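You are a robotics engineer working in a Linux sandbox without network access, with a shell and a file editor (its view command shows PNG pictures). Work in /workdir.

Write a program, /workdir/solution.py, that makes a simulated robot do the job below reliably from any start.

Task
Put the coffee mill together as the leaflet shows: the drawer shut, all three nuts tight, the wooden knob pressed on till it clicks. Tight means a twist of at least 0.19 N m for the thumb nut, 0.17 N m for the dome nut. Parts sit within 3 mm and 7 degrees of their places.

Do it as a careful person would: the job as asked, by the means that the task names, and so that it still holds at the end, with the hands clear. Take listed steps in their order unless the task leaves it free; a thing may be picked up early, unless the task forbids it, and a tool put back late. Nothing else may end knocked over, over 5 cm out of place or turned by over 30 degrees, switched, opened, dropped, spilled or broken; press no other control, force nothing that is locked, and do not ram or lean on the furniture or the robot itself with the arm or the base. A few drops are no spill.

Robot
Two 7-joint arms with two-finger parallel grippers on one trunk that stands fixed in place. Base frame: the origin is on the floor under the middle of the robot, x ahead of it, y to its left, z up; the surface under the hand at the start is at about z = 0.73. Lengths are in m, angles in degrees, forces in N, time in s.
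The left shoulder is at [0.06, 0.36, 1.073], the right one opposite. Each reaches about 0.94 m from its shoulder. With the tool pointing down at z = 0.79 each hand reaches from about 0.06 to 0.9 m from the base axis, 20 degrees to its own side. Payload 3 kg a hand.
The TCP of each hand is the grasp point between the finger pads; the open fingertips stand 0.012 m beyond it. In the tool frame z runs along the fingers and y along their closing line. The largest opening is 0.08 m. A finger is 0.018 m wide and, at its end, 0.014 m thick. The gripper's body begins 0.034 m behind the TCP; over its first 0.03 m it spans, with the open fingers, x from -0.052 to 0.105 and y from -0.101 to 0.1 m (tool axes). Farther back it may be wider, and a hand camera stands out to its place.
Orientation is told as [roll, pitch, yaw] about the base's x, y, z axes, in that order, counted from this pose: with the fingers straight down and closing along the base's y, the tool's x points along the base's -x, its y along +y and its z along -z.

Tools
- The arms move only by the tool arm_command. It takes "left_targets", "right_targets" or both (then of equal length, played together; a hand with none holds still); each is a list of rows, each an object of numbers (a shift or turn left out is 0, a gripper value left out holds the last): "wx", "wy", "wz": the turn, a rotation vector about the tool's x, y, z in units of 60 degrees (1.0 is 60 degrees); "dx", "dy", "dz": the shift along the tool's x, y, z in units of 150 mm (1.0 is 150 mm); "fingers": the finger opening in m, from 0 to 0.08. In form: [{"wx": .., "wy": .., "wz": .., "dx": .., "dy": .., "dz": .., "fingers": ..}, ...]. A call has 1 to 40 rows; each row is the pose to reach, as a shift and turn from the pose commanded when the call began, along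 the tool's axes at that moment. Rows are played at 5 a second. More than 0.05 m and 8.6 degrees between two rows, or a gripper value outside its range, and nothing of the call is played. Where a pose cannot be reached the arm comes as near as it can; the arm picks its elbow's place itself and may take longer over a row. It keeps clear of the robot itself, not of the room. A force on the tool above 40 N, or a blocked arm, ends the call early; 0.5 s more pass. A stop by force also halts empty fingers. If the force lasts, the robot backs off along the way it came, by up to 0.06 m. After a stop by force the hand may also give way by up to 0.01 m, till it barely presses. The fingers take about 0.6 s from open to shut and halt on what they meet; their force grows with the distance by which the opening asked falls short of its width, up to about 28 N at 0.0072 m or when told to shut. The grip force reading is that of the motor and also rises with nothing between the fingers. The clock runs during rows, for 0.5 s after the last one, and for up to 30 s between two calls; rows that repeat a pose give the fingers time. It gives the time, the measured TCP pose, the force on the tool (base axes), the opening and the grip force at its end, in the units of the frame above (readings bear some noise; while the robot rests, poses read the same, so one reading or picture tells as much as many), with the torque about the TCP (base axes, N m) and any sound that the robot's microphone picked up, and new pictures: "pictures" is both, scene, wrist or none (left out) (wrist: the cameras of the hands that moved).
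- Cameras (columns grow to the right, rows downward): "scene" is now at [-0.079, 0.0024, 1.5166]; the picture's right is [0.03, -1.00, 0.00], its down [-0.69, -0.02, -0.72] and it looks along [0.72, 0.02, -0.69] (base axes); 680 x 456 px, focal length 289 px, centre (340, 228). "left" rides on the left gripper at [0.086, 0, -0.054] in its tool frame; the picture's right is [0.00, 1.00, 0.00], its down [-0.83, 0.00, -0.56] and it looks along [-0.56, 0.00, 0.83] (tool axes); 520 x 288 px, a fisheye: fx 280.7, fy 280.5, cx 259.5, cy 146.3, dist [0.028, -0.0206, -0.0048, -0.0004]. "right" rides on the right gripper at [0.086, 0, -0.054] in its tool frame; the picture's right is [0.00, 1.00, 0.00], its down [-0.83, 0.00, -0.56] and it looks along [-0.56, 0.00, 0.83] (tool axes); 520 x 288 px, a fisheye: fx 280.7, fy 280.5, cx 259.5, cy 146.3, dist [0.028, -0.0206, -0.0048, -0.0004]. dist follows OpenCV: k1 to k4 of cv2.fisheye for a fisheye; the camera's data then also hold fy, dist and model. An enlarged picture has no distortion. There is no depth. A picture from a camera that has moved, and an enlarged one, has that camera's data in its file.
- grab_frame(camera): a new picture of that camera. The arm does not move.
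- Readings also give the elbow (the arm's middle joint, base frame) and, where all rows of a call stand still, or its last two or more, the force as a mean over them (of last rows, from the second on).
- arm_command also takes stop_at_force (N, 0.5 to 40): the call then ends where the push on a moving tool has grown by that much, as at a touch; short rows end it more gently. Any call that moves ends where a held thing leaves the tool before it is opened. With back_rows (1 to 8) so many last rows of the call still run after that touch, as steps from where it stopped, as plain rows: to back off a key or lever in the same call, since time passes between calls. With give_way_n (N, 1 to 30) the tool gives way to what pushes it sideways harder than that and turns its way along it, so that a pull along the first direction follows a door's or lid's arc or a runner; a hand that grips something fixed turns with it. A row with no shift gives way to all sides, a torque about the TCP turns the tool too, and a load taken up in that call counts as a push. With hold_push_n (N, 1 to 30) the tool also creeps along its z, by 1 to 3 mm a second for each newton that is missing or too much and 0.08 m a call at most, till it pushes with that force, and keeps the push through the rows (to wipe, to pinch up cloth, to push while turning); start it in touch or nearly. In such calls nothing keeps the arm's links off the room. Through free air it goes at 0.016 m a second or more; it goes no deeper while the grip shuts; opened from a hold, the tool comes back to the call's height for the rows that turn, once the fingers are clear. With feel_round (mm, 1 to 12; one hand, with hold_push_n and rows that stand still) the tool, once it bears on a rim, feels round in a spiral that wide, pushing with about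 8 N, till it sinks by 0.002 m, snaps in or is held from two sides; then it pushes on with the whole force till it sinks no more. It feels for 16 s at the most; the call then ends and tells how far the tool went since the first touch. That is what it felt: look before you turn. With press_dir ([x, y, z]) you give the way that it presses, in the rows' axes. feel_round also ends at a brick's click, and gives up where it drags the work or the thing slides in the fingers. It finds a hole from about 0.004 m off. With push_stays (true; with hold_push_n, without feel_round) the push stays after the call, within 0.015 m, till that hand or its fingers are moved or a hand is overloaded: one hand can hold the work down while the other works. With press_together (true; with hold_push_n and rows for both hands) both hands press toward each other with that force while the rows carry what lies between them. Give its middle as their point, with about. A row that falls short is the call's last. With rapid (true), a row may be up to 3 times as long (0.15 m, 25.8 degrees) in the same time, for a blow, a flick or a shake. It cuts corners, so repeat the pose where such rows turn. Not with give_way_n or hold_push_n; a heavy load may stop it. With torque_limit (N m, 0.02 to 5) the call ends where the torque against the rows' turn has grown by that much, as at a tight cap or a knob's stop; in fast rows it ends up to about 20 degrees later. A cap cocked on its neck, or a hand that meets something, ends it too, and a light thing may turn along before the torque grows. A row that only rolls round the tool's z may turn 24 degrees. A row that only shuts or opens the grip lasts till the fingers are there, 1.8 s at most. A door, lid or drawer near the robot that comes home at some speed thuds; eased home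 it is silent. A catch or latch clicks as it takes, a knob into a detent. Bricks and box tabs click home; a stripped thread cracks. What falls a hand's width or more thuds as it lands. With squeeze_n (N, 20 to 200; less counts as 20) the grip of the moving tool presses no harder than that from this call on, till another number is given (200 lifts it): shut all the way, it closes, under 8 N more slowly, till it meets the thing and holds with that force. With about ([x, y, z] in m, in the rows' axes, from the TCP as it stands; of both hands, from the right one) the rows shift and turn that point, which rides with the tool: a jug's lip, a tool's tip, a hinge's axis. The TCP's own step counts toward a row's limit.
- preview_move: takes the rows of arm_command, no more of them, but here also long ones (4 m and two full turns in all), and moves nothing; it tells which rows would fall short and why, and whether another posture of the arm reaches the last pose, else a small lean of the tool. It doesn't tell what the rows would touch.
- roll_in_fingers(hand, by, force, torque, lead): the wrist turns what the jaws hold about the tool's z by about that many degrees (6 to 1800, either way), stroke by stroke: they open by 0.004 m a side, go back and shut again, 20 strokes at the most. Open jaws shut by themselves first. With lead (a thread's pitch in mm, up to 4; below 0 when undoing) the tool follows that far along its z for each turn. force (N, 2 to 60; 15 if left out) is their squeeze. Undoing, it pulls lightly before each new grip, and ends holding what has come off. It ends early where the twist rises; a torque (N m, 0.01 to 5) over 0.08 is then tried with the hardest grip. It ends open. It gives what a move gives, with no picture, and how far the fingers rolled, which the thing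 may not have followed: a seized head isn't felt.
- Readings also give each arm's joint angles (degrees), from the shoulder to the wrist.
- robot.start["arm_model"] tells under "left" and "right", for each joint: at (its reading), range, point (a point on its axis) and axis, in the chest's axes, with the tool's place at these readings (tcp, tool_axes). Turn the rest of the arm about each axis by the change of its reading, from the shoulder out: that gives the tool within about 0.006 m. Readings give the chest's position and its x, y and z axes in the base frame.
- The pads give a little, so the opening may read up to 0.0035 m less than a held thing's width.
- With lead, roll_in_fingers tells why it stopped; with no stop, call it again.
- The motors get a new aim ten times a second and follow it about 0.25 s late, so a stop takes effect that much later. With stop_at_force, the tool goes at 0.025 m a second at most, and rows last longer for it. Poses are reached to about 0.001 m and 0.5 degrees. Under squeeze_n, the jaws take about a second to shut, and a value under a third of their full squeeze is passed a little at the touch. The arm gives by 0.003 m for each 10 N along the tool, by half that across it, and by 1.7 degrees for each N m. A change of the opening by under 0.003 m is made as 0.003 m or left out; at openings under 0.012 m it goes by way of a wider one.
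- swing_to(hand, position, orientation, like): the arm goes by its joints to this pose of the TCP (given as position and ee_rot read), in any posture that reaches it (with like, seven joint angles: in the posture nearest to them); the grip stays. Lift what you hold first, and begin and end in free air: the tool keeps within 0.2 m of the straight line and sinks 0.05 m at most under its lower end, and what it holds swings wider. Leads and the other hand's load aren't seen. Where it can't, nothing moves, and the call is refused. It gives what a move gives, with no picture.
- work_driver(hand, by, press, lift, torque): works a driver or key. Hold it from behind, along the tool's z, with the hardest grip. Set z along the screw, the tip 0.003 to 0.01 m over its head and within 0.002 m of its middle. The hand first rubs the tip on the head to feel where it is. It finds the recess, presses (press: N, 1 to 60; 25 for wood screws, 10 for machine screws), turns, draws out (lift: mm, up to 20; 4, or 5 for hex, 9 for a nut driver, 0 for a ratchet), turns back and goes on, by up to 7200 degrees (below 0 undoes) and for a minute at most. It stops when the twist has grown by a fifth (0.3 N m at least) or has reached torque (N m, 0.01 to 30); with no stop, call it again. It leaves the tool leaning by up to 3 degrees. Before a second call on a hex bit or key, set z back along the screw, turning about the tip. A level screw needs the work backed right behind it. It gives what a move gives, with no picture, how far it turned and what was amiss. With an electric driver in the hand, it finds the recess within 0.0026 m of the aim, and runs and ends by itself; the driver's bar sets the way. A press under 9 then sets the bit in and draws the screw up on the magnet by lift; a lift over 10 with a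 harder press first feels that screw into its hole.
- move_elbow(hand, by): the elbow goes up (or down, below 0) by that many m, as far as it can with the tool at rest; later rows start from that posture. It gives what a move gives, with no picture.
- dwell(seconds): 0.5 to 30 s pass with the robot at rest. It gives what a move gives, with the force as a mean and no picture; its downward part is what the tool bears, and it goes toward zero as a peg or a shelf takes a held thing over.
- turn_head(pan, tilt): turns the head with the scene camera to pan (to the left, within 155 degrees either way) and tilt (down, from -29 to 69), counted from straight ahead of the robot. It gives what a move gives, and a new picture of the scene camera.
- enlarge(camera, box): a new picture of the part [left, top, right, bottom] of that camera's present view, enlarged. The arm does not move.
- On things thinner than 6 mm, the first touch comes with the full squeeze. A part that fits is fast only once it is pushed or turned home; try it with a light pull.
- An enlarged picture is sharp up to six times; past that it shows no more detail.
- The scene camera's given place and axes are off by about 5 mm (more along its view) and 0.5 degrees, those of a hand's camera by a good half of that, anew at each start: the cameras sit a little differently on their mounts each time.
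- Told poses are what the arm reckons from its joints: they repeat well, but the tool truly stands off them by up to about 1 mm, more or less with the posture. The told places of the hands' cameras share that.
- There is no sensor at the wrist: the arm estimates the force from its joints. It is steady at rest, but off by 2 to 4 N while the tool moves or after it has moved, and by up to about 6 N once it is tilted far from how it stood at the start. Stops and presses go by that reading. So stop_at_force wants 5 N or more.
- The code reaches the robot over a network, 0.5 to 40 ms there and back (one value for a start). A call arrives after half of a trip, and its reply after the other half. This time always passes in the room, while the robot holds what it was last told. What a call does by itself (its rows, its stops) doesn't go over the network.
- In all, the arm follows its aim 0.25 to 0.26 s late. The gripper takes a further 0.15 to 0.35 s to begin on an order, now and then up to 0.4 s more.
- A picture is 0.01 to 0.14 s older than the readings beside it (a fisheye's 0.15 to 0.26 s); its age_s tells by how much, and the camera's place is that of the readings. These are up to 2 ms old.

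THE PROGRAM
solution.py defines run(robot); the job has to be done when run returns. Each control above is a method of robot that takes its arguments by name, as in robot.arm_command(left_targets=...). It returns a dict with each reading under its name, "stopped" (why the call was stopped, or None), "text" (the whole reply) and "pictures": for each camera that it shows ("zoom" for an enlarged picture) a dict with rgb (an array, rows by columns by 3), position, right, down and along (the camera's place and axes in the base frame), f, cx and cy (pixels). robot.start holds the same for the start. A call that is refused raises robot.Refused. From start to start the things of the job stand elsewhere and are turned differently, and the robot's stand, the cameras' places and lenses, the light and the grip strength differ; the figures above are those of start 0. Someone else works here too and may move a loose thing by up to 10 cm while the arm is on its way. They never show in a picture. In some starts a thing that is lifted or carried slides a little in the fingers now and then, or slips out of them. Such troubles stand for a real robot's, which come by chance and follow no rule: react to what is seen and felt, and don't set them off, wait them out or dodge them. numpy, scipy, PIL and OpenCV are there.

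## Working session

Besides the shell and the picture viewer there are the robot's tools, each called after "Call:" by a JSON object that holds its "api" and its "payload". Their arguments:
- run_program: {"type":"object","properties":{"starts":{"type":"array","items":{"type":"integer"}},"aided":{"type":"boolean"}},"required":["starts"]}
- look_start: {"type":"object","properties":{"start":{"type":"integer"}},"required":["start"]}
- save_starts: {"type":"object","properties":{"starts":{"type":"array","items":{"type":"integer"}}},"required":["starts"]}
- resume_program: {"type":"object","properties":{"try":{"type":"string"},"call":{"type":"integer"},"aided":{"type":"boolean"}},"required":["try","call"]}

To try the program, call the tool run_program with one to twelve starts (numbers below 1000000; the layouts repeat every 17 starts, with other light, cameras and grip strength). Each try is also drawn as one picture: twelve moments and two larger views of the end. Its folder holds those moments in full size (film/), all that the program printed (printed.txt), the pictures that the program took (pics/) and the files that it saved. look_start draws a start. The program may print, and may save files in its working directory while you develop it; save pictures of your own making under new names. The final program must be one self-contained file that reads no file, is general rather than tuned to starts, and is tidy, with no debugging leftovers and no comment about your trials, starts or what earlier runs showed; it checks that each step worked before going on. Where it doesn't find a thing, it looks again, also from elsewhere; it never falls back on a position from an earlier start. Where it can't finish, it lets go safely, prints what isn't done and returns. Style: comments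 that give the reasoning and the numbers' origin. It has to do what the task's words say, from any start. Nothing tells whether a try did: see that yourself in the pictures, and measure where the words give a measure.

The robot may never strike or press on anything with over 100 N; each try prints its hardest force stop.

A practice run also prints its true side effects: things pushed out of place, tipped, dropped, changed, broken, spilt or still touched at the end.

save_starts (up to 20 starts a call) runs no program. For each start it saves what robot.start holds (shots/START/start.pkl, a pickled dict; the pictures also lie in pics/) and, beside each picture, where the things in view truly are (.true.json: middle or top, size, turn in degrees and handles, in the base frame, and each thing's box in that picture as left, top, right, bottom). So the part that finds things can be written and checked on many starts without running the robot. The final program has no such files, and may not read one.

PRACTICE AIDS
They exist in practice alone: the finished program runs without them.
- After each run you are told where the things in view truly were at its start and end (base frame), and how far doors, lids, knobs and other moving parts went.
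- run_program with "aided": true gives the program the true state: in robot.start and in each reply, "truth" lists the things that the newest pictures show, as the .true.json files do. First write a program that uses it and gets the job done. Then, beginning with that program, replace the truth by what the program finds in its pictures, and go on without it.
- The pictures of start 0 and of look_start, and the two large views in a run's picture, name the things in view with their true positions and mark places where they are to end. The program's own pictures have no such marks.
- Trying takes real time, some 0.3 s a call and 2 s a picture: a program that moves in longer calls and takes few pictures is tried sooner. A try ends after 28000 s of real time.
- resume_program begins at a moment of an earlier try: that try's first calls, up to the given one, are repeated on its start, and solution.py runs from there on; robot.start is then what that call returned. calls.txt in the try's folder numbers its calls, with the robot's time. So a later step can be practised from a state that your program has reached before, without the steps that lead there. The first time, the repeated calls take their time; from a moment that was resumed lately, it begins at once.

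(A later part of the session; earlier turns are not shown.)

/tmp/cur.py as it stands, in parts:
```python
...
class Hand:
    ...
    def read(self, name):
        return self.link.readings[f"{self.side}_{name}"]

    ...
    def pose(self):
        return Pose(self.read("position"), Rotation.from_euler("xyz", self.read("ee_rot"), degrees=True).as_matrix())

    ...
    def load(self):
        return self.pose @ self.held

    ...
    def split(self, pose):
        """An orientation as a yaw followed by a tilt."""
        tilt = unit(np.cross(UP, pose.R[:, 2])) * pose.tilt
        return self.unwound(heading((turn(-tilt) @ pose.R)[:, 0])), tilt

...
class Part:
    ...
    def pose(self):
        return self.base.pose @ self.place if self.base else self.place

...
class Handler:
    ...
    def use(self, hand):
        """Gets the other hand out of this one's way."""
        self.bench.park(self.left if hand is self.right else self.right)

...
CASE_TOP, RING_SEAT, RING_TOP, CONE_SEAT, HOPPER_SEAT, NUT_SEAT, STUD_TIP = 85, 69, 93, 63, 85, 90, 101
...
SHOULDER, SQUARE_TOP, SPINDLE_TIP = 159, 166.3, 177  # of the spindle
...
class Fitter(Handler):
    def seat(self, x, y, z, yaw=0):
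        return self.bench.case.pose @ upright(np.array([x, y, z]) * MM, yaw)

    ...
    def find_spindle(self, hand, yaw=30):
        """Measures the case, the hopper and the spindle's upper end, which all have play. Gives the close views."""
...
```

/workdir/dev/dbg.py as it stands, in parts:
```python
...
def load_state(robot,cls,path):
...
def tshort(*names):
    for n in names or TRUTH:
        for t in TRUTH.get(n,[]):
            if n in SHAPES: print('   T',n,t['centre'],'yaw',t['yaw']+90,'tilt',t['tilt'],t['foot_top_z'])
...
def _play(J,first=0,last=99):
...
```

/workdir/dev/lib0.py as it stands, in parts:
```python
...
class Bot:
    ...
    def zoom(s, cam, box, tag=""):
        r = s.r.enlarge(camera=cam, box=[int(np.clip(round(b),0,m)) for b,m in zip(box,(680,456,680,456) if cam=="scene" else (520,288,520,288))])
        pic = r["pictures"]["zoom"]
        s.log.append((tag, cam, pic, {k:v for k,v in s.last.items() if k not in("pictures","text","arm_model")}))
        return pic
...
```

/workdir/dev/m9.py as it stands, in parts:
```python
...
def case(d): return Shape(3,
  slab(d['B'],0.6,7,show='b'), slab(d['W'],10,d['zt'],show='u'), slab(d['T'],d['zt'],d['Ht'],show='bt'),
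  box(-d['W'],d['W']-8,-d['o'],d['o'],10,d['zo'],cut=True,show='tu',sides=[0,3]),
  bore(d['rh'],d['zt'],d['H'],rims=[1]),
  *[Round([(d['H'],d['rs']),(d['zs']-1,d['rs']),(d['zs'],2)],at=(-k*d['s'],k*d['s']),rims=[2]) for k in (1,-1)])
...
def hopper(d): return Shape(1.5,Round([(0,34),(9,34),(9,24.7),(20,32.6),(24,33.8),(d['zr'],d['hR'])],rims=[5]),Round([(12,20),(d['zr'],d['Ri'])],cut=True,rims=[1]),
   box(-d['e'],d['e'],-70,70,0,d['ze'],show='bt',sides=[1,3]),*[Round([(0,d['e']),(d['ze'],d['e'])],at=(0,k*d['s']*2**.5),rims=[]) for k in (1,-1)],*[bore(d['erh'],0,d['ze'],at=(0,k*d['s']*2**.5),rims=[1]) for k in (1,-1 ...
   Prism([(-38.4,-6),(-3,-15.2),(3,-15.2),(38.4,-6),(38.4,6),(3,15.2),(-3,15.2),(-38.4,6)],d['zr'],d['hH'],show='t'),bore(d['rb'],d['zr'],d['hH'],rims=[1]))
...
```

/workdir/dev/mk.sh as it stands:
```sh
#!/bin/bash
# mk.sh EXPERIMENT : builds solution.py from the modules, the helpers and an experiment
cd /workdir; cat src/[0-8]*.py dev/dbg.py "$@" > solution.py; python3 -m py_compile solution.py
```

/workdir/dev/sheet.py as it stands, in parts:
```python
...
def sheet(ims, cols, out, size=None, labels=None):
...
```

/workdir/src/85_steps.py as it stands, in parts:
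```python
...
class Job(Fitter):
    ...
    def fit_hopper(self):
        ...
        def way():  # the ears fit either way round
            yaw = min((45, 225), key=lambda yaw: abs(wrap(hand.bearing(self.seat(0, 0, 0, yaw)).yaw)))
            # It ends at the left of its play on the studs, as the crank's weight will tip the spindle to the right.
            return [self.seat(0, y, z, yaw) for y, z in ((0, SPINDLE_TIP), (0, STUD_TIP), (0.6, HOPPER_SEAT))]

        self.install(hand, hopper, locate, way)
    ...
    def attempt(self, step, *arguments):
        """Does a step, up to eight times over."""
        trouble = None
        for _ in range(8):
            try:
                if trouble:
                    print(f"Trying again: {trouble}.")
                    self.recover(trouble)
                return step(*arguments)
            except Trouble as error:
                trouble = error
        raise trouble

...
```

```bash
cd /workdir; cp -r src src_049; python3 - <<'E'
p='src/85_steps.py'; s=open(p).read()
s=s.replace('''            # It ends at the left of its play on the studs, as the crank's weight will tip the spindle to the right.
            return [self.seat(0, y, z, yaw) for y, z in ((0, SPINDLE_TIP), (0, STUD_TIP), (0.6, HOPPER_SEAT))]
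''','''            # The crank's weight will tip the spindle to the right, so the hopper is drawn left till the studs stop it:
            # by its 0.7 mm of play, and by the 0.6 mm that the aim may be off.
            return [self.seat(0, y, z, yaw) for y, z in ((0, SPINDLE_TIP), (0, STUD_TIP), (1.3, HOPPER_SEAT))]
''')
s=s.replace('"""Does a step, up to eight times over."""','"""Does a step, up to twelve times over."""').replace('''        trouble = None
        for _ in range(8):''','''        trouble = None
        for _ in range(12):''')
open(p,'w').write(s)
E
diff -r src src_049
cat > dev/x23.py <<'E'
def run(robot):
    KEEP[0]=0
    import glob
    run=[r for r in ('048_start21','048_start30','048_start24','048_start20') if abs(float([l for l in open(f'/workdir/runs/{r}/printed.txt') if l.startswith('== state 5')][0].split()[6])-robot.start['clock'])<0.6 and np.linalg.norm(pickle.load(open(f'/workdir/runs/{r}/state_5.pkl','rb'))['hands'][1][1][0]-robot.start['right_position'])<0.003][0]
    J=load_state(robot,Job,f'/workdir/runs/{run}/state_5.pkl'); B=J.bench
    _play(J,6,6); c0=B.case.pose
    J.use(J.right); J.find_spindle(J.right)
    print('RESULT',run,'hopper',np.round(B.hopper.place.p*1000,2),'case moved',np.round((B.case.pose.p-c0.p)*1000,2),B.case.pose.yaw-c0.yaw); tshort('mill case','copper hopper')
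E
dev/mk.sh dev/x23.py
```

```text
diff -r src/85_steps.py src_049/85_steps.py
133,135c133,134
<             # The crank's weight will tip the spindle to the right, so the hopper is drawn left till the studs stop it:
<             # by its 0.7 mm of play, and by the 0.6 mm that the aim may be off.
<             return [self.seat(0, y, z, yaw) for y, z in ((0, SPINDLE_TIP), (0, STUD_TIP), (1.3, HOPPER_SEAT))]
---
>             # It ends at the left of its play on the studs, as the crank's weight will tip the spindle to the right.
>             return [self.seat(0, y, z, yaw) for y, z in ((0, SPINDLE_TIP), (0, STUD_TIP), (0.6, HOPPER_SEAT))]
335c334
<         """Does a step, up to twelve times over."""
---
>         """Does a step, up to eight times over."""
337c336
<         for _ in range(12):
---
>         for _ in range(8):
```

Call:
{"api": "resume_program", "payload": {"try": "048_start21", "call": 233, "aided": true}}

```text
start 21: the program ran to its end; ended at 458 s after 51 calls; force stops 0; side effects: none; picture: runs/051_start21/film.png
truly, at the start (base frame, m): mill case middle [0.766, 0.008, 0.78], turned -91.0 degrees; mill drawer middle [0.655, 0.194, 0.753], turned -76.0 degrees; ring burr middle [0.608, -0.154, 0.742], turned -98.0 degrees; cone burr middle [0.579, -0.23, 0.787], turned -82.0 degrees; copper hopper middle [0.841, 0.193, 0.753], turned -93.0 degrees; brass bush middle [0.727, -0.205, 0.736], turned -94.0 degrees; setting ring middle [0.649, -0.245, 0.734], turned -61.0 degrees; steel collar middle [0.654, -0.304, 0.735], turned -111.0 degrees; crank middle [0.801, -0.217, 0.743], turned -100.0 degrees; thumb nut middle [0.621, 0.303, 0.741], turned -60.0 degrees; thumb nut middle [0.772, 0.319, 0.741], turned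 -68.0 degrees; dome nut middle [0.819, -0.354, 0.741], turned -96.0 degrees; wooden knob middle [0.741, -0.132, 0.75], turned -121.0 degrees
truly, at the end (base frame, m): mill case middle [0.653, 0.031, 0.78], turned -91.0 degrees; mill drawer middle [0.632, 0.031, 0.763], turned -91.0 degrees; ring burr middle [0.654, 0.031, 0.811], turned -105.0 degrees; cone burr middle [0.653, 0.031, 0.85], turned -81.0 degrees; copper hopper middle [0.654, 0.031, 0.838], turned 134.0 degrees; brass bush middle [0.727, -0.205, 0.736], turned -94.0 degrees; setting ring middle [0.649, -0.245, 0.734], turned -61.0 degrees; steel collar middle [0.654, -0.304, 0.735], turned -111.0 degrees; crank middle [0.801, -0.217, 0.743], turned -100.0 degrees; thumb nut middle [0.621, 0.303, 0.741], turned -60.0 degrees; thumb nut middle [0.772, 0.319, 0.741], turned -68.0 degrees; dome nut middle [0.819, -0.354, 0.741], turned -96.0 degrees; wooden knob middle [0.741, -0.132, 0.75], turned -121.0 degrees; black lead middle [0.656, 0.534, 0.732]; black plug middle [0.778, 0.486, 0.736], turned -90.0 degrees

  fit[1] case (653.50,30.52,729.31 r[0.0, 0.0, -1.07]) d[-0.79, 0.47, 0.09] sup[0.96, 0.97, 0.96]
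  fit[2] case (653.49,30.52,729.32 r[0.0, 0.0, -1.07]) d[0.2, -0.53, 0.09] sup[0.96, 0.97, 0.96]
  take hopper left t387 (841.52,192.82,780.00 r[0.0, 36.0, 177.14])
  fit[3] hopper (841.32,192.96,730.21 r[0.0, 0.0, 177.05]) d[-0.2, -0.86, 0.21] sup[0.93, 0.91, 0.95]
  fit[4] hopper (841.32,192.95,730.21 r[0.0, 0.0, 177.05]) d[-0.2, 0.14, 0.21] sup[0.93, 0.91, 0.95]
  fit[5] hopper (841.48,193.17,730.14 r[0.0, 0.0, 177.08]) d[0.16, 0.21, -0.07] sup[0.95]
  taken gap 0.0281 40.1
  fit[6] case (653.45,30.81,729.11 r[0.0, 0.0, -1.11]) d[-0.05, 0.29, -0.2] sup[0.96]
  load[7] hopper seen d [-0.13, -0.11, -0.44] [-0.13, 0.04, 0.12] [0.55, 0.96, 0.91, 0.79, 0.53] across 0.74   gap 0.0281
  STOP l t441 (654.10,31.30,863.30 r[-0.1, 35.8, 43.6]) F[-0.1, 1.2, 1.1] T[0.03, 0.11, 0.06] gap 0.0281 40.4 stopped in row 7 (left hand): the force on the tool changed by as much as was asked; the commanded pose now lies on the row's line
  lowered hopper: 1.20 above, F [-0.1, 1.2, 1.1]
  fit[8] hopper (653.96,31.18,814.96 r[0.0, 0.0, 43.94]) d[0.44, -0.64, 0.65] sup[0.91]
   T copper hopper [0.654, 0.031, 0.838] yaw 224.0 tilt 0 [0.815, 0.862]
   T mill case [0.653, 0.031, 0.78] yaw -1.0 tilt 0 [0.73, 0.831]
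== state 6 call 276 t 446.9 cpu 5
  fit[9] case (653.36,30.87,729.29 r[0.0, 0.0, -0.79]) d[-0.14, -0.65, -0.02] sup[0.95, 0.96]
  fit[10] case (653.36,30.87,729.29 r[0.0, 0.0, -0.79]) d[-0.14, 0.35, -0.03] sup[0.95, 0.96]
  fit[11] hopper (654.03,31.18,814.66 r[0.0, 0.0, 44.22]) d[0.66, 1.01, 0.37] sup[0.83, 0.85]
  fit[12] hopper (653.99,31.38,814.72 r[0.0, 0.0, 44.26]) d[0.61, -0.79, 0.44] sup[0.84, 0.89]
  fit[13] cone (653.01,30.91,793.07 r[0.0, 0.0, 0.68]) d[-0.35, 0.02, -0.22] sup[0.9, 0.93]
  fit[14] cone (653.01,30.91,793.04 r[0.0, 0.0, 0.68]) d[-0.84, 0.55, 0.26] sup[0.9, 0.93]
  fit[15] cone (653.02,30.90,792.99 r[0.0, 0.0, 0.68]) d[-0.37, -0.98, 1.2] sup[0.9, 0.91]
  fit[16] cone (653.02,30.90,792.99 r[0.0, 0.0, 0.68]) d[-0.37, -0.96, 1.2] sup[0.9, 0.91]
  fit[17] cone (653.01,30.91,793.07 r[0.0, 0.0, 0.68]) d[-0.32, 1.02, -0.22] sup[0.9, 0.93]
  fit[18] cone (653.02,30.91,793.04 r[0.0, 0.0, 0.68]) d[-0.32, 1.05, 0.25] sup[0.9, 0.93]
RESULT 048_start21 hopper [ 0.62  0.52 85.44] case moved [-0.14  0.35 -0.03] 0.2743462820977117
   T mill case [0.653, 0.031, 0.78] yaw -1.0 tilt 0 [0.73, 0.831]
   T copper hopper [0.654, 0.031, 0.838] yaw 224.0 tilt 0 [0.815, 0.862]
```

Call:
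{"api": "resume_program", "payload": {"try": "048_start30", "call": 228, "aided": true}}

```text
start 30: the program ran to its end; ended at 455 s after 50 calls; force stops 0; side effects: none; picture: runs/052_start30/film.png
truly, at the start (base frame, m): mill case middle [0.743, -0.025, 0.78], turned -76.0 degrees; mill drawer middle [0.672, 0.19, 0.753], turned -82.0 degrees; ring burr middle [0.587, -0.151, 0.742], turned -115.0 degrees; cone burr middle [0.621, -0.281, 0.787], turned -82.0 degrees; copper hopper middle [0.868, 0.214, 0.753], turned -68.0 degrees; brass bush middle [0.712, -0.143, 0.736], turned -88.0 degrees; setting ring middle [0.677, -0.215, 0.734], turned -99.0 degrees; steel collar middle [0.731, -0.311, 0.735], turned -107.0 degrees; crank middle [0.765, -0.22, 0.743], turned -82.0 degrees; thumb nut middle [0.756, 0.329, 0.741], turned -104.0 degrees; thumb nut middle [0.618, 0.31, 0.741], turned -109.0 degrees; dome nut middle [0.691, -0.384, 0.741], turned -103.0 degrees; wooden knob middle [0.875, -0.109, 0.75], turned -56.0 degrees
truly, at the end (base frame, m): mill case middle [0.652, 0.031, 0.78], turned -90.0 degrees; mill drawer middle [0.631, 0.031, 0.763], turned -90.0 degrees; ring burr middle [0.653, 0.032, 0.811], turned -121.0 degrees; cone burr middle [0.652, 0.032, 0.85], turned -75.0 degrees; copper hopper middle [0.653, 0.032, 0.838], turned 135.0 degrees; brass bush middle [0.712, -0.143, 0.736], turned -88.0 degrees; setting ring middle [0.677, -0.215, 0.734], turned -99.0 degrees; steel collar middle [0.731, -0.311, 0.735], turned -107.0 degrees; crank middle [0.765, -0.22, 0.743], turned -82.0 degrees; thumb nut middle [0.756, 0.329, 0.741], turned -104.0 degrees; thumb nut middle [0.618, 0.31, 0.741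], turned -109.0 degrees; dome nut middle [0.691, -0.384, 0.741], turned -103.0 degrees; wooden knob middle [0.875, -0.109, 0.75], turned -56.0 degrees; black lead middle [0.656, 0.534, 0.732]; black plug middle [0.778, 0.486, 0.736], turned -90.0 degrees
.97, 0.96]
  take hopper left t386 (869.23,213.18,780.00 r[0.0, 36.0, -158.57])
  fit[3] hopper (867.38,212.94,730.49 r[0.0, 0.0, 21.58]) d[-0.85, -0.24, 0.49] sup[0.93, 0.87, 0.93]
  fit[4] hopper (867.39,212.94,730.49 r[0.0, 0.0, 21.58]) d[-1.84, -0.23, 0.49] sup[0.93, 0.87, 0.94]
  fit[5] hopper (867.70,213.09,730.80 r[0.0, 0.0, 21.62]) d[0.32, 0.15, 0.31] sup[0.95]
  taken gap 0.0282 44.2
  fit[6] case (653.18,31.97,729.92 r[0.0, 0.0, 0.08]) d[0.06, -0.02, -0.31] sup[0.94]
  load[7] hopper seen d [-0.55, 0.09, 0.18] [-0.11, 0.12, -0.07] [0.86, 0.72, 0.82, 0.92, 0.6] across 0.39   gap 0.0282
  STOP l t439 (652.90,32.70,864.10 r[-0.2, 35.8, 44.9]) F[-0.2, 3.3, 0.6] T[-0.36, -0.24, 0.13] gap 0.0282 43.7 stopped in row 7 (left hand): the force on the tool changed by as much as was asked; the commanded pose now lies on the row's line
  lowered hopper: 0.16 above, F [-0.2, 3.3, 0.6]
  fit[8] hopper (653.04,32.90,815.57 r[0.0, 0.0, -134.98]) d[-0.07, -0.39, 0.35] sup[0.94]
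   T copper hopper [0.653, 0.032, 0.838] yaw 225.0 tilt 0 [0.815, 0.862]
   T mill case [0.652, 0.031, 0.78] yaw 0.0 tilt 0 [0.73, 0.831]
== state 6 call 270 t 444.6 cpu 6
  fit[9] case (651.91,31.56,730.15 r[0.0, 0.0, -0.11]) d[-0.21, -0.43, -0.08] sup[0.57, 0.98]
  fit[10] case (651.91,31.56,730.15 r[0.0, 0.0, -0.11]) d[-1.2, -0.43, -0.08] sup[0.58, 0.98]
  fit[11] case (652.13,31.69,730.15 r[0.0, 0.0, -0.11]) d[0.22, 0.13, 0.0] sup[0.65]
  fit[12] case (651.85,31.52,730.15 r[0.0, 0.0, -0.11]) d[-0.06, -0.04, 0.0] sup[0.98]
  fit[13] hopper (652.84,32.31,815.43 r[0.0, 0.0, -135.23]) d[-0.07, 0.45, 0.29] sup[0.84, 0.88]
  fit[14] hopper (652.79,32.36,815.45 r[0.0, 0.0, -135.23]) d[0.87, -0.5, 0.31] sup[0.84, 0.88]
  fit[15] cone (652.28,31.44,793.60 r[0.0, 0.0, 6.92]) d[0.37, 0.88, -0.05] sup[0.79, 0.95]
  fit[16] cone (652.27,31.44,793.65 r[0.0, 0.0, 6.92]) d[-0.14, 0.88, -0.49] sup[0.81, 0.95]
  fit[17] cone (652.29,31.44,793.55 r[0.0, 0.0, 6.92]) d[-0.62, 0.89, 0.41] sup[0.78, 0.95]
  fit[18] cone (652.28,31.44,793.60 r[0.0, 0.0, 6.92]) d[0.37, 0.88, -0.05] sup[0.79, 0.95]
  fit[19] cone (652.29,31.45,793.55 r[0.0, 0.0, 6.92]) d[-0.13, -1.11, 0.41] sup[0.78, 0.96]
  fit[20] cone (652.28,31.44,793.59 r[0.0, 0.0, 6.92]) d[0.37, -1.12, -0.05] sup[0.79, 0.95]
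RESULT 048_start30 hopper [ 0.87  0.81 85.31] case moved [-1.2  -0.43 -0.08] -0.1921305447723366
   T mill case [0.652, 0.031, 0.78] yaw 0.0 tilt 0 [0.73, 0.831]
   T copper hopper [0.653, 0.032, 0.838] yaw 225.0 tilt 0 [0.815, 0.862]
```

```bash
cd /workdir; cat src/[0-9]*.py > solution.py; python3 -m py_compile solution.py && cp solution.py final_053.py; grep -n "truth\|open(\|pickle\|imwrite" solution.py
```

```text
(no output)
```

Call:
{"api": "run_program", "payload": {"starts": [119,121,122,123,126,128,130,131]}}

```text
start 119: the program ran to its end; ended at 1849 s after 1017 calls; force stops 0; side effects: none; picture: runs/053_start119/film.png
truly, at the start (base frame, m): mill case middle [0.783, -0.041, 0.78], turned -117.0 degrees; mill drawer middle [0.632, 0.194, 0.753], turned -83.0 degrees; ring burr middle [0.616, -0.067, 0.742], turned -84.0 degrees; cone burr middle [0.604, -0.199, 0.787], turned -89.0 degrees; copper hopper middle [0.818, 0.17, 0.753], turned -71.0 degrees; brass bush middle [0.634, -0.134, 0.736], turned -117.0 degrees; setting ring middle [0.693, -0.293, 0.734], turned -83.0 degrees; steel collar middle [0.605, -0.297, 0.735], turned -72.0 degrees; crank middle [0.747, -0.256, 0.743], turned -93.0 degrees; thumb nut middle [0.596, 0.31, 0.741], turned -80.0 degrees; thumb nut middle [0.763, 0.297, 0.741], turned -89.0 degrees; dome nut middle [0.779, -0.36, 0.741], turned -83.0 degrees; wooden knob middle [0.927, -0.17, 0.75], turned -80.0 degrees
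truly, at the end (base frame, m): mill case middle [0.651, 0.093, 0.78], turned -99.0 degrees; mill drawer middle [0.63, 0.096, 0.763], turned -99.0 degrees; ring burr middle [0.651, 0.094, 0.811], turned -120.0 degrees; cone burr middle [0.651, 0.093, 0.85], turned -105.0 degrees; copper hopper middle [0.651, 0.094, 0.838], turned 126.0 degrees; brass bush middle [0.651, 0.094, 0.863], turned -99.0 degrees; setting ring middle [0.651, 0.093, 0.874], turned -60.0 degrees; steel collar middle [0.651, 0.093, 0.883], turned -53.0 degrees; crank middle [0.644, 0.048, 0.901], turned -98.0 degrees; thumb nut middle [0.61, 0.151, 0.831], turned -87.0 degrees; thumb nut middle [0.692, 0.036, 0.831], turned 87.0 degrees; dome nut middle [0.651, 0.093, 0.908], turned 172.0 degrees; wooden knob middle [0.927, -0.17, 0.75], turned -80.0 degrees; black lead middle [0.656, 0.534, 0.732]; black plug middle [0.778, 0.486, 0.736], turned -90.0 degrees
Trying again: the case was not where it should be.
Trying again: the case was not where it should be.
Trying again: the setting ring was not where it should be.
Trying again: no hand can get at the wooden knob.
Trying again: no hand can get at the wooden knob.
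Trying again: no hand can get at the wooden knob.
Trying again: no hand can get at the wooden knob.
Trying again: no hand can get at the wooden knob.
Trying again: no hand can get at the wooden knob.
Trying again: no hand can get at the wooden knob.
Trying again: no hand can get at the wooden knob.
Trying again: no hand can get at the wooden knob.
Trying again: no hand can get at the wooden knob.
Trying again: no hand can get at the wooden knob.
Giving up: no hand can get at the wooden knob. Not done: pressing the knob on; checking that the drawer is still shut.

start 121: the program ran to its end; ended at 1720 s after 918 calls; force stops 0; side effects: none; picture: runs/053_start121/film.png
truly, at the start (base frame, m): mill case middle [0.823, -0.011, 0.78], turned -86.0 degrees; mill drawer middle [0.637, 0.117, 0.753], turned -79.0 degrees; ring burr middle [0.576, -0.056, 0.742], turned -88.0 degrees; cone burr middle [0.65, -0.253, 0.787], turned -98.0 degrees; copper hopper middle [0.817, 0.242, 0.753], turned -80.0 degrees; brass bush middle [0.69, -0.189, 0.736], turned -71.0 degrees; setting ring middle [0.704, -0.278, 0.734], turned -89.0 degrees; steel collar middle [0.598, -0.255, 0.735], turned -53.0 degrees; crank middle [0.777, -0.171, 0.743], turned -74.0 degrees; thumb nut middle [0.6, 0.258, 0.741], turned -124.0 degrees; thumb nut middle [0.704, 0.345, 0.741], turned -55.0 degrees; dome nut middle [0.753, -0.318, 0.741], turned -81.0 degrees; wooden knob middle [0.804, -0.276, 0.75], turned -77.0 degrees
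truly, at the end (base frame, m): mill case middle [0.646, 0.095, 0.78], turned -108.0 degrees; mill drawer middle [0.626, 0.102, 0.763], turned -108.0 degrees; ring burr middle [0.646, 0.096, 0.811], turned -105.0 degrees; cone burr middle [0.646, 0.095, 0.85], turned -113.0 degrees; copper hopper middle [0.646, 0.096, 0.838], turned 117.0 degrees; brass bush middle [0.646, 0.095, 0.864], turned -74.0 degrees; setting ring middle [0.646, 0.095, 0.875], turned -69.0 degrees; steel collar middle [0.646, 0.095, 0.883], turned -51.0 degrees; crank middle [0.632, 0.052, 0.901], turned -107.0 degrees; thumb nut middle [0.678, 0.032, 0.831], turned 62.0 degrees; thumb nut middle [0.615, 0.159, 0.831], turned -58.0 degrees; dome nut middle [0.646, 0.094, 0.908], turned -172.0 degrees; wooden knob middle [0.618, 0.006, 0.915], turned -27.0 degrees; black lead middle [0.656, 0.534, 0.732]; black plug middle [0.778, 0.486, 0.736], turned -90.0 degrees
Trying again: the dome nut was not where it should be.
The coffee mill is put together.

start 122: the program ran to its end; ended at 1788 s after 974 calls; force stops 0; side effects: none; picture: runs/053_start122/film.png
truly, at the start (base frame, m): mill case middle [0.776, -0.028, 0.78], turned -107.0 degrees; mill drawer middle [0.671, 0.177, 0.753], turned -86.0 degrees; ring burr middle [0.633, -0.186, 0.742], turned -76.0 degrees; cone burr middle [0.599, -0.295, 0.787], turned -102.0 degrees; copper hopper middle [0.821, 0.211, 0.753], turned -76.0 degrees; brass bush middle [0.711, -0.175, 0.736], turned -94.0 degrees; setting ring middle [0.71, -0.275, 0.734], turned -95.0 degrees; steel collar middle [0.565, -0.221, 0.735], turned -122.0 degrees; crank middle [0.795, -0.213, 0.743], turned -94.0 degrees;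 thumb nut middle [0.613, 0.286, 0.741], turned -89.0 degrees; thumb nut middle [0.702, 0.339, 0.741], turned -82.0 degrees; dome nut middle [0.773, -0.402, 0.741], turned -115.0 degrees; wooden knob middle [0.887, -0.171, 0.75], turned -86.0 degrees
truly, at the end (base frame, m): mill case middle [0.654, 0.025, 0.78], turned -103.0 degrees; mill drawer middle [0.634, 0.029, 0.763], turned -103.0 degrees; ring burr middle [0.654, 0.025, 0.811], turned -90.0 degrees; cone burr middle [0.654, 0.024, 0.85], turned -108.0 degrees; copper hopper middle [0.654, 0.025, 0.838], turned 122.0 degrees; brass bush middle [0.654, 0.024, 0.864], turned -103.0 degrees; setting ring middle [0.654, 0.024, 0.874], turned -65.0 degrees; steel collar middle [0.654, 0.024, 0.883], turned -133.0 degrees; crank middle [0.644, -0.02, 0.901], turned -102.0 degrees; thumb nut middle [0.617, 0.085, 0.831], turned -98.0 degrees; thumb nut middle [0.691, -0.035, 0.831], turned 94.0 degrees; dome nut middle [0.653, 0.023, 0.908], turned 136.0 degrees; wooden knob middle [0.634, -0.067, 0.915], turned 50.0 degrees; black lead middle [0.656, 0.534, 0.732]; black plug middle [0.778, 0.486, 0.736], turned -90.0 degrees
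Trying again: the setting ring was not where it should be.
The coffee mill is put together.

start 123: the program ran to its end; ended at 1942 s after 1035 calls; force stops 0; side effects: none; picture: runs/053_start123/film.png
truly, at the start (base frame, m): mill case middle [0.766, 0.008, 0.78], turned -91.0 degrees; mill drawer middle [0.655, 0.194, 0.753], turned -76.0 degrees; ring burr middle [0.608, -0.154, 0.742], turned -98.0 degrees; cone burr middle [0.579, -0.23, 0.787], turned -82.0 degrees; copper hopper middle [0.841, 0.193, 0.753], turned -93.0 degrees; brass bush middle [0.727, -0.205, 0.736], turned -94.0 degrees; setting ring middle [0.649, -0.245, 0.734], turned -61.0 degrees; steel collar middle [0.654, -0.304, 0.735], turned -111.0 degrees; crank middle [0.801, -0.217, 0.743], turned -100.0 degrees; thumb nut middle [0.621, 0.303, 0.741], turned -60.0 degrees; thumb nut middle [0.772, 0.319, 0.741], turned -68.0 degrees; dome nut middle [0.819, -0.354, 0.741], turned -96.0 degrees; wooden knob middle [0.741, -0.132, 0.75], turned -121.0 degrees
truly, at the end (base frame, m): mill case middle [0.649, 0.031, 0.78], turned -98.0 degrees; mill drawer middle [0.627, 0.034, 0.763], turned -98.0 degrees; ring burr middle [0.649, 0.031, 0.811], turned -98.0 degrees; cone burr middle [0.649, 0.03, 0.85], turned -105.0 degrees; copper hopper middle [0.649, 0.031, 0.838], turned 127.0 degrees; brass bush middle [0.649, 0.03, 0.863], turned -98.0 degrees; setting ring middle [0.649, 0.03, 0.874], turned -102.0 degrees; steel collar middle [0.649, 0.03, 0.883], turned -112.0 degrees; crank middle [0.642, -0.015, 0.901], turned -99.0 degrees; thumb nut middle [0.691, -0.026, 0.831], turned 118.0 degrees; thumb nut middle [0.606, 0.087, 0.831], turned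 -80.0 degrees; dome nut middle [0.649, 0.03, 0.908], turned 151.0 degrees; wooden knob middle [0.634, -0.061, 0.916], turned -26.0 degrees; black lead middle [0.656, 0.534, 0.732]; black plug middle [0.778, 0.486, 0.736], turned -90.0 degrees
The coffee mill is put together.

start 126: the program ran to its end; ended at 2251 s after 1226 calls; force stops 0; side effects: none; picture: runs/053_start126/film.png
truly, at the start (base frame, m): mill case middle [0.764, -0.041, 0.78], turned -94.0 degrees; mill drawer middle [0.637, 0.182, 0.753], turned -74.0 degrees; ring burr middle [0.59, -0.17, 0.742], turned -77.0 degrees; cone burr middle [0.634, -0.273, 0.787], turned -57.0 degrees; copper hopper middle [0.81, 0.23, 0.753], turned -76.0 degrees; brass bush middle [0.817, -0.179, 0.736], turned -77.0 degrees; setting ring middle [0.705, -0.242, 0.734], turned -95.0 degrees; steel collar middle [0.657, -0.217, 0.735], turned -87.0 degrees; crank middle [0.768, -0.272, 0.743], turned -77.0 degrees; thumb nut middle [0.585, 0.298, 0.741], turned -74.0 degrees; thumb nut middle [0.632, 0.296, 0.741], turned -103.0 degrees; dome nut middle [0.851, -0.328, 0.741], turned -55.0 degrees; wooden knob middle [0.879, -0.27, 0.75], turned -99.0 degrees; black plug middle [0.778, 0.486, 0.736], turned -90.0 degrees; black lead middle [0.656, 0.534, 0.732]
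truly, at the end (base frame, m): mill case middle [0.652, 0.026, 0.78], turned -98.0 degrees; mill drawer middle [0.63, 0.03, 0.763], turned -98.0 degrees; ring burr middle [0.652, 0.027, 0.811], turned -45.0 degrees; cone burr middle [0.651, 0.026, 0.85], turned -104.0 degrees; copper hopper middle [0.652, 0.027, 0.838], turned 127.0 degrees; brass bush middle [0.652, 0.026, 0.864], turned -98.0 degrees; setting ring middle [0.652, 0.026, 0.874], turned -91.0 degrees; steel collar middle [0.652, 0.026, 0.883], turned -101.0 degrees; crank middle [0.645, -0.019, 0.901], turned -98.0 degrees; thumb nut middle [0.694, -0.031, 0.831], turned 103.0 degrees; thumb nut middle [0.609, 0.083, 0.831], turned -109.0 degrees; dome nut middle [0.651, 0.026, 0.908], turned 156.0 degrees; wooden knob middle [0.639, -0.066, 0.916], turned -42.0 degrees; black lead middle [0.656, 0.534, 0.732]; black plug middle [0.778, 0.486, 0.736], turned -90.0 degrees
Trying again: the case was not where it should be.
Trying again: the cone burr was not where it should be.
Trying again: the hopper was not where it should be.
Trying again: the brass bush was not where it should be.
Trying again: the dome nut was not where it should be.
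Trying again: the dome nut does not rest as it seemed to.
Trying again: the dome nut was not where it should be.
The coffee mill is put together.

start 128: the program ran to its end; ended at 2212 s after 1177 calls; force stops 0; side effects: none; picture: runs/053_start128/film.png
truly, at the start (base frame, m): mill case middle [0.755, -0.054, 0.78], turned -75.0 degrees; mill drawer middle [0.651, 0.183, 0.753], turned -85.0 degrees; ring burr middle [0.607, -0.204, 0.742], turned -91.0 degrees; cone burr middle [0.621, -0.291, 0.787], turned -94.0 degrees; copper hopper middle [0.823, 0.173, 0.753], turned -63.0 degrees; brass bush middle [0.631, -0.11, 0.736], turned -114.0 degrees; setting ring middle [0.702, -0.181, 0.734], turned -77.0 degrees; steel collar middle [0.744, -0.297, 0.735], turned -81.0 degrees; crank middle [0.803, -0.242, 0.743], turned -82.0 degrees; thumb nut middle [0.646, 0.352, 0.741], turned -87.0 degrees; thumb nut middle [0.762, 0.302, 0.741], turned -100.0 degrees; dome nut middle [0.762, -0.342, 0.741], turned -71.0 degrees; wooden knob middle [0.873, -0.184, 0.75], turned -56.0 degrees; black plug middle [0.778, 0.486, 0.736], turned -90.0 degrees; black lead middle [0.656, 0.534, 0.732]
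truly, at the end (base frame, m): mill case middle [0.647, 0.031, 0.78], turned -101.0 degrees; mill drawer middle [0.626, 0.036, 0.763], turned -101.0 degrees; ring burr middle [0.646, 0.031, 0.811], turned -113.0 degrees; cone burr middle [0.647, 0.031, 0.85], turned -107.0 degrees; copper hopper middle [0.647, 0.032, 0.838], turned 124.0 degrees; brass bush middle [0.647, 0.031, 0.864], turned -156.0 degrees; setting ring middle [0.647, 0.031, 0.874], turned -77.0 degrees; steel collar middle [0.647, 0.031, 0.883], turned -28.0 degrees; crank middle [0.638, -0.014, 0.901], turned -101.0 degrees; thumb nut middle [0.607, 0.09, 0.831], turned -80.0 degrees; thumb nut middle [0.686, -0.027, 0.831], turned 69.0 degrees; dome nut middle [0.646, 0.03, 0.908], turned 141.0 degrees; wooden knob middle [0.629, -0.06, 0.915], turned -7.0 degrees; black lead middle [0.656, 0.534, 0.732]; black plug middle [0.778, 0.486, 0.736], turned -90.0 degrees
Trying again: the drawer was not where it should be.
The coffee mill is put together.

start 130: the program ran to its end; ended at 658 s after 410 calls; force stops 0; side effects: none; picture: runs/053_start130/film.png
truly, at the start (base frame, m): mill case middle [0.769, -0.04, 0.78], turned -80.0 degrees; mill drawer middle [0.652, 0.134, 0.753], turned -98.0 degrees; ring burr middle [0.586, -0.2, 0.742], turned -98.0 degrees; cone burr middle [0.586, -0.268, 0.787], turned -117.0 degrees; copper hopper middle [0.82, 0.176, 0.753], turned -84.0 degrees; brass bush middle [0.671, -0.171, 0.736], turned -55.0 degrees; setting ring middle [0.587, -0.127, 0.734], turned -89.0 degrees; steel collar middle [0.736, -0.339, 0.735], turned -74.0 degrees; crank middle [0.785, -0.2, 0.743], turned -75.0 degrees; thumb nut middle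 [0.622, 0.34, 0.741], turned -118.0 degrees; thumb nut middle [0.726, 0.243, 0.741], turned -109.0 degrees; dome nut middle [0.858, -0.317, 0.741], turned -63.0 degrees; wooden knob middle [0.849, -0.263, 0.75], turned -61.0 degrees
truly, at the end (base frame, m): mill case middle [0.653, 0.03, 0.78], turned -90.0 degrees; mill drawer middle [0.632, 0.03, 0.763], turned -90.0 degrees; ring burr middle [0.653, 0.031, 0.811], turned -121.0 degrees; cone burr middle [0.653, 0.03, 0.85], turned -112.0 degrees; copper hopper middle [0.653, 0.031, 0.838], turned 135.0 degrees; brass bush middle [0.671, -0.171, 0.736], turned -55.0 degrees; setting ring middle [0.587, -0.127, 0.734], turned -89.0 degrees; steel collar middle [0.736, -0.339, 0.735], turned -74.0 degrees; crank middle [0.785, -0.2, 0.743], turned -75.0 degrees; thumb nut middle [0.622, 0.34, 0.741], turned -118.0 degrees; thumb nut middle [0.686, 0.186, 0.741], turned 21.0 degrees; dome nut middle [0.858, -0.317, 0.741], turned -63.0 degrees; wooden knob middle [0.849, -0.263, 0.75], turned -61.0 degrees; black lead middle [0.656, 0.534, 0.732]; black plug middle [0.778, 0.486, 0.736], turned -90.0 degrees
Trying again: the drawer was not where it should be.
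Trying again: the ring burr was not where it should be.
Trying again: the thumb nut was not where it should be.
Trying again: the thumb nut does not rest as it seemed to.
Trying again: no hand can get at the thumb nut.
Trying again: no hand can get at the thumb nut.
Trying again: no hand can get at the thumb nut.
Trying again: no hand can get at the thumb nut.
Trying again: no hand can get at the thumb nut.
Trying again: no hand can get at the thumb nut.
Trying again: no hand can get at the thumb nut.
Trying again: no hand can get at the thumb nut.
Trying again: no hand can get at the thumb nut.
Giving up: no hand can get at the thumb nut. Not done: tightening the near thumb nut; tightening the far thumb nut; fitting the brass bush; fitting the setting ring; fitting the steel collar; fitting the crank; tightening the dome nut; pressing the knob on; checking that the drawer is still shut.

start 131: the program ran to its end; ended at 1761 s after 937 calls; force stops 0; side effects: none; picture: runs/053_start131/film.png
truly, at the start (base frame, m): mill case middle [0.773, -0.026, 0.78], turned -87.0 degrees; mill drawer middle [0.636, 0.144, 0.753], turned -77.0 degrees; ring burr middle [0.584, -0.113, 0.742], turned -103.0 degrees; cone burr middle [0.623, -0.258, 0.787], turned -102.0 degrees; copper hopper middle [0.808, 0.235, 0.753], turned -80.0 degrees; brass bush middle [0.82, -0.134, 0.736], turned -98.0 degrees; setting ring middle [0.634, -0.184, 0.734], turned -89.0 degrees; steel collar middle [0.7, -0.311, 0.735], turned -73.0 degrees; crank middle [0.88, -0.117, 0.743], turned -90.0 degrees; thumb nut middle [0.703, 0.359, 0.741], turned -129.0 degrees; thumb nut middle [0.694, 0.279, 0.741], turned -88.0 degrees; dome nut middle [0.806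, -0.259, 0.741], turned -113.0 degrees; wooden knob middle [0.796, -0.191, 0.75], turned -88.0 degrees
truly, at the end (base frame, m): mill case middle [0.653, 0.047, 0.78], turned -104.0 degrees; mill drawer middle [0.632, 0.051, 0.763], turned -104.0 degrees; ring burr middle [0.653, 0.047, 0.811], turned -113.0 degrees; cone burr middle [0.653, 0.047, 0.85], turned -110.0 degrees; copper hopper middle [0.653, 0.048, 0.838], turned 121.0 degrees; brass bush middle [0.653, 0.047, 0.864], turned -170.0 degrees; setting ring middle [0.653, 0.046, 0.874], turned -89.0 degrees; steel collar middle [0.653, 0.046, 0.883], turned -61.0 degrees; crank middle [0.642, 0.002, 0.901], turned -104.0 degrees; thumb nut middle [0.616, 0.108, 0.831], turned -133.0 degrees; thumb nut middle [0.689, -0.013, 0.831], turned 82.0 degrees; dome nut middle [0.653, 0.046, 0.908], turned 92.0 degrees; wooden knob middle [0.631, -0.044, 0.916], turned -40.0 degrees; black lead middle [0.656, 0.534, 0.732]; black plug middle [0.778, 0.486, 0.736], turned -90.0 degrees
The coffee mill is put together.
```

```bash
cd /workdir; tail -40 runs/053_start119/calls.txt | cut -c1-200; echo; tail -90 runs/053_start130/calls.txt | cut -c1-160
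```

```text
978 1794.3 s arm_command
979 1795.4 s arm_command
980 1796.5 s arm_command
981 1797.6 s arm_command
982 1798.8 s arm_command
983 1799.9 s arm_command
984 1801.0 s arm_command
985 1802.1 s arm_command
986 1803.3 s arm_command
987 1804.4 s arm_command
988 1805.5 s arm_command
989 1806.6 s arm_command
990 1807.8 s arm_command
991 1808.9 s arm_command
992 1810.0 s arm_command
993 1811.1 s arm_command
994 1812.0 s arm_command
995 1813.2 s arm_command
996 1814.3 s arm_command
997 1815.4 s arm_command
998 1816.5 s arm_command
999 1817.7 s arm_command
1000 1818.8 s arm_command
1001 1820.0 s arm_command
1002 1821.1 s arm_command
1003 1822.2 s arm_command
1004 1823.3 s arm_command
1005 1824.5 s arm_command
1006 1825.6 s arm_command
1007 1826.5 s arm_command
1008 1827.7 s arm_command
1009 1828.8 s arm_command
1010 1829.9 s arm_command
1011 1831.0 s arm_command
1012 1832.2 s arm_command
1013 1833.3 s arm_command
1014 1834.4 s arm_command
1015 1835.5 s arm_command
1016 1841.7 s arm_command
1017 1848.6 s arm_command

321 531.0 s arm_command
322 531.1 s enlarge
323 532.1 s arm_command
324 539.6 s arm_command
325 539.6 s enlarge
326 542.4 s arm_command
327 542.4 s enlarge
328 550.5 s arm_command
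329 550.5 s enlarge
330 551.5 s move_elbow
331 554.3 s arm_command
332 554.3 s enlarge
333 555.6 s move_elbow
334 557.4 s arm_command
335 557.4 s enlarge
336 559.0 s arm_command
337 559.9 s arm_command
338 560.8 s arm_command
339 561.8 s arm_command
340 562.7 s arm_command
341 563.6 s arm_command
342 565.7 s arm_command
343 566.6 s arm_command
344 567.4 s arm_command
345 568.8 s arm_command
346 570.3 s arm_command
347 571.4 s arm_command
348 572.9 s arm_command
349 574.0 s arm_command
350 575.2 s arm_command
351 576.9 s arm_command
352 578.8 s arm_command
353 578.9 s enlarge
354 578.9 s enlarge
355 578.9 s enlarge
356 579.0 s enlarge
357 583.1 s arm_command
358 583.1 s enlarge
359 583.1 s enlarge
360 583.2 s enlarge
361 583.2 s enlarge
362 595.0 s arm_command
363 596.0 s arm_command
364 596.0 s enlarge
365 597.9 s arm_command
366 598.0 s enlarge
367 599.7 s arm_command
368 599.7 s enlarge
369 603.7 s arm_command
370 604.8 s arm_command
371 606.0 s arm_command
372 607.1 s arm_command
373 608.2 s arm_command
374 609.3 s arm_command
375 610.5 s arm_command
376 611.6 s arm_command
377 612.8 s arm_command
378 613.9 s arm_command
379 615.0 s arm_command
380 616.1 s arm_command
381 617.3 s arm_command
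382 618.4 s arm_command
383 619.5 s arm_command
384 620.6 s arm_command
385 621.8 s arm_command
386 622.9 s arm_command
387 624.0 s arm_command
388 625.2 s arm_command
389 626.3 s arm_command
390 627.5 s arm_command
391 628.6 s arm_command
392 629.7 s arm_command
393 630.9 s arm_command
394 632.0 s arm_command
395 633.1 s arm_command
396 634.2 s arm_command
397 635.4 s arm_command
398 636.5 s arm_command
399 637.6 s arm_command
400 638.8 s arm_command
401 639.9 s arm_command
402 641.0 s arm_command
403 642.2 s arm_command
404 643.3 s arm_command
405 644.4 s arm_command
406 645.5 s arm_command
407 646.7 s arm_command
408 647.8 s arm_command
409 652.8 s arm_command
410 658.3 s arm_command
```

View /workdir/runs/053_start130/film.png

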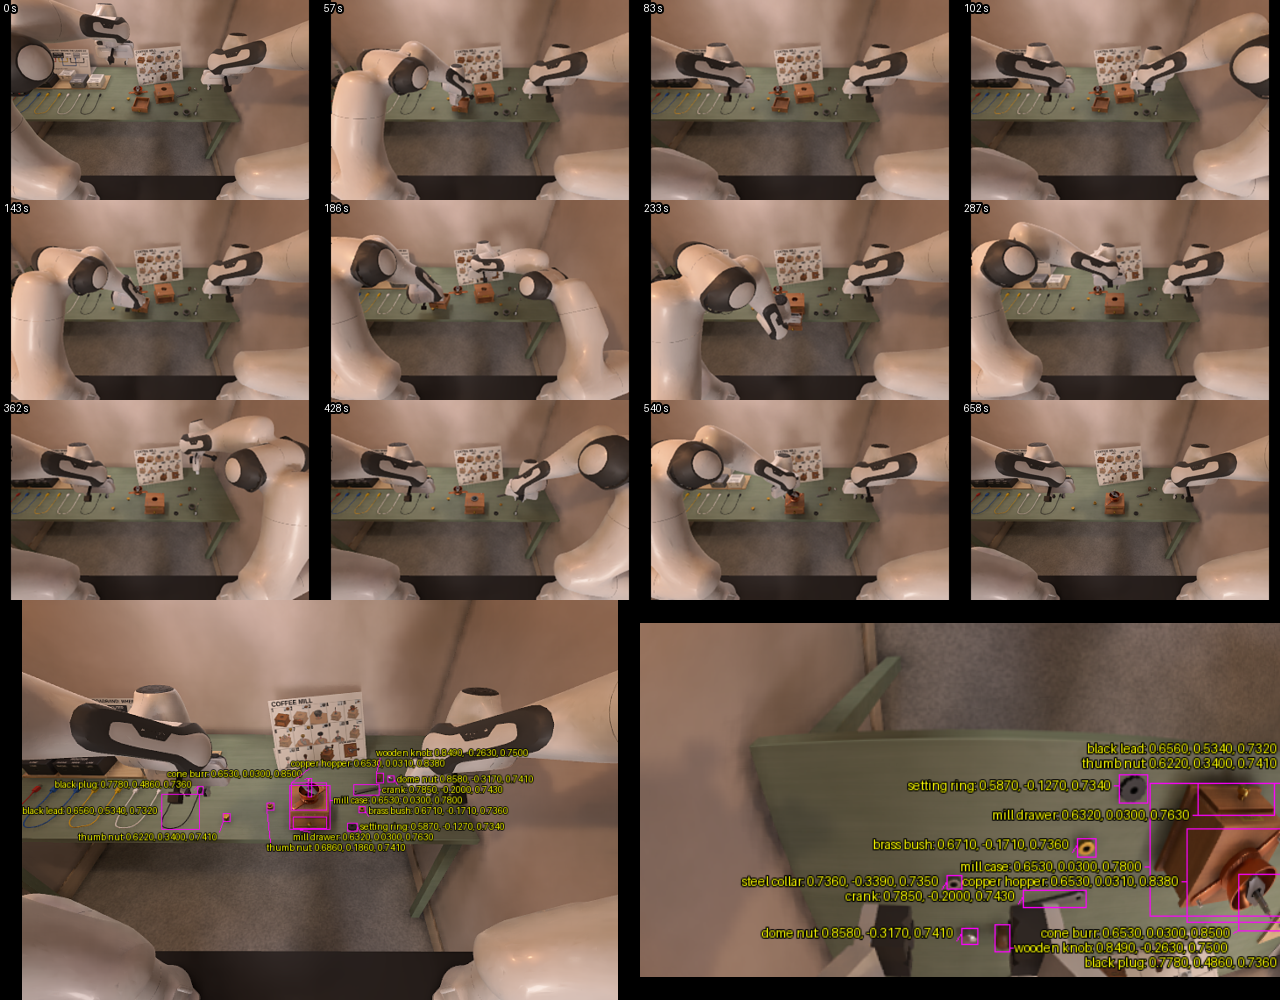

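```bash
cd /workdir; ls runs/053_start130/pics | grep png | tail -16; cat > dev/last.py <<'E'
import sys,glob,cv2,numpy as np
run,n=sys.argv[1],int(sys.argv[2]); skip=int(sys.argv[3]) if len(sys.argv)>3 else 0
fs=sorted(glob.glob(f'/workdir/runs/{run}/pics/*zoom.png')); fs=fs[len(fs)-n-skip:len(fs)-skip]
ims=[]
for f in fs:
    im=cv2.resize(cv2.imread(f),(300,300),interpolation=cv2.INTER_AREA); cv2.putText(im,f.split('/')[-1][:4],(4,14),0,0.5,(0,255,255),1); ims.append(im)
while len(ims)%4: ims.append(0*ims[0])
cv2.imwrite('/workdir/pics/sheet.png',np.vstack([np.hstack(ims[i:i+4]) for i in range(0,len(ims),4)]))
E
python3 dev/last.py 053_start130 16
```

```text
363_zoom.png
365_zoom.png
367_zoom.png
370_zoom.png
373_zoom.png
392_zoom.png
393_zoom.png
394_zoom.png
395_zoom.png
397_zoom.png
398_zoom.png
399_zoom.png
400_zoom.png
403_zoom.png
405_zoom.png
408_zoom.png
```

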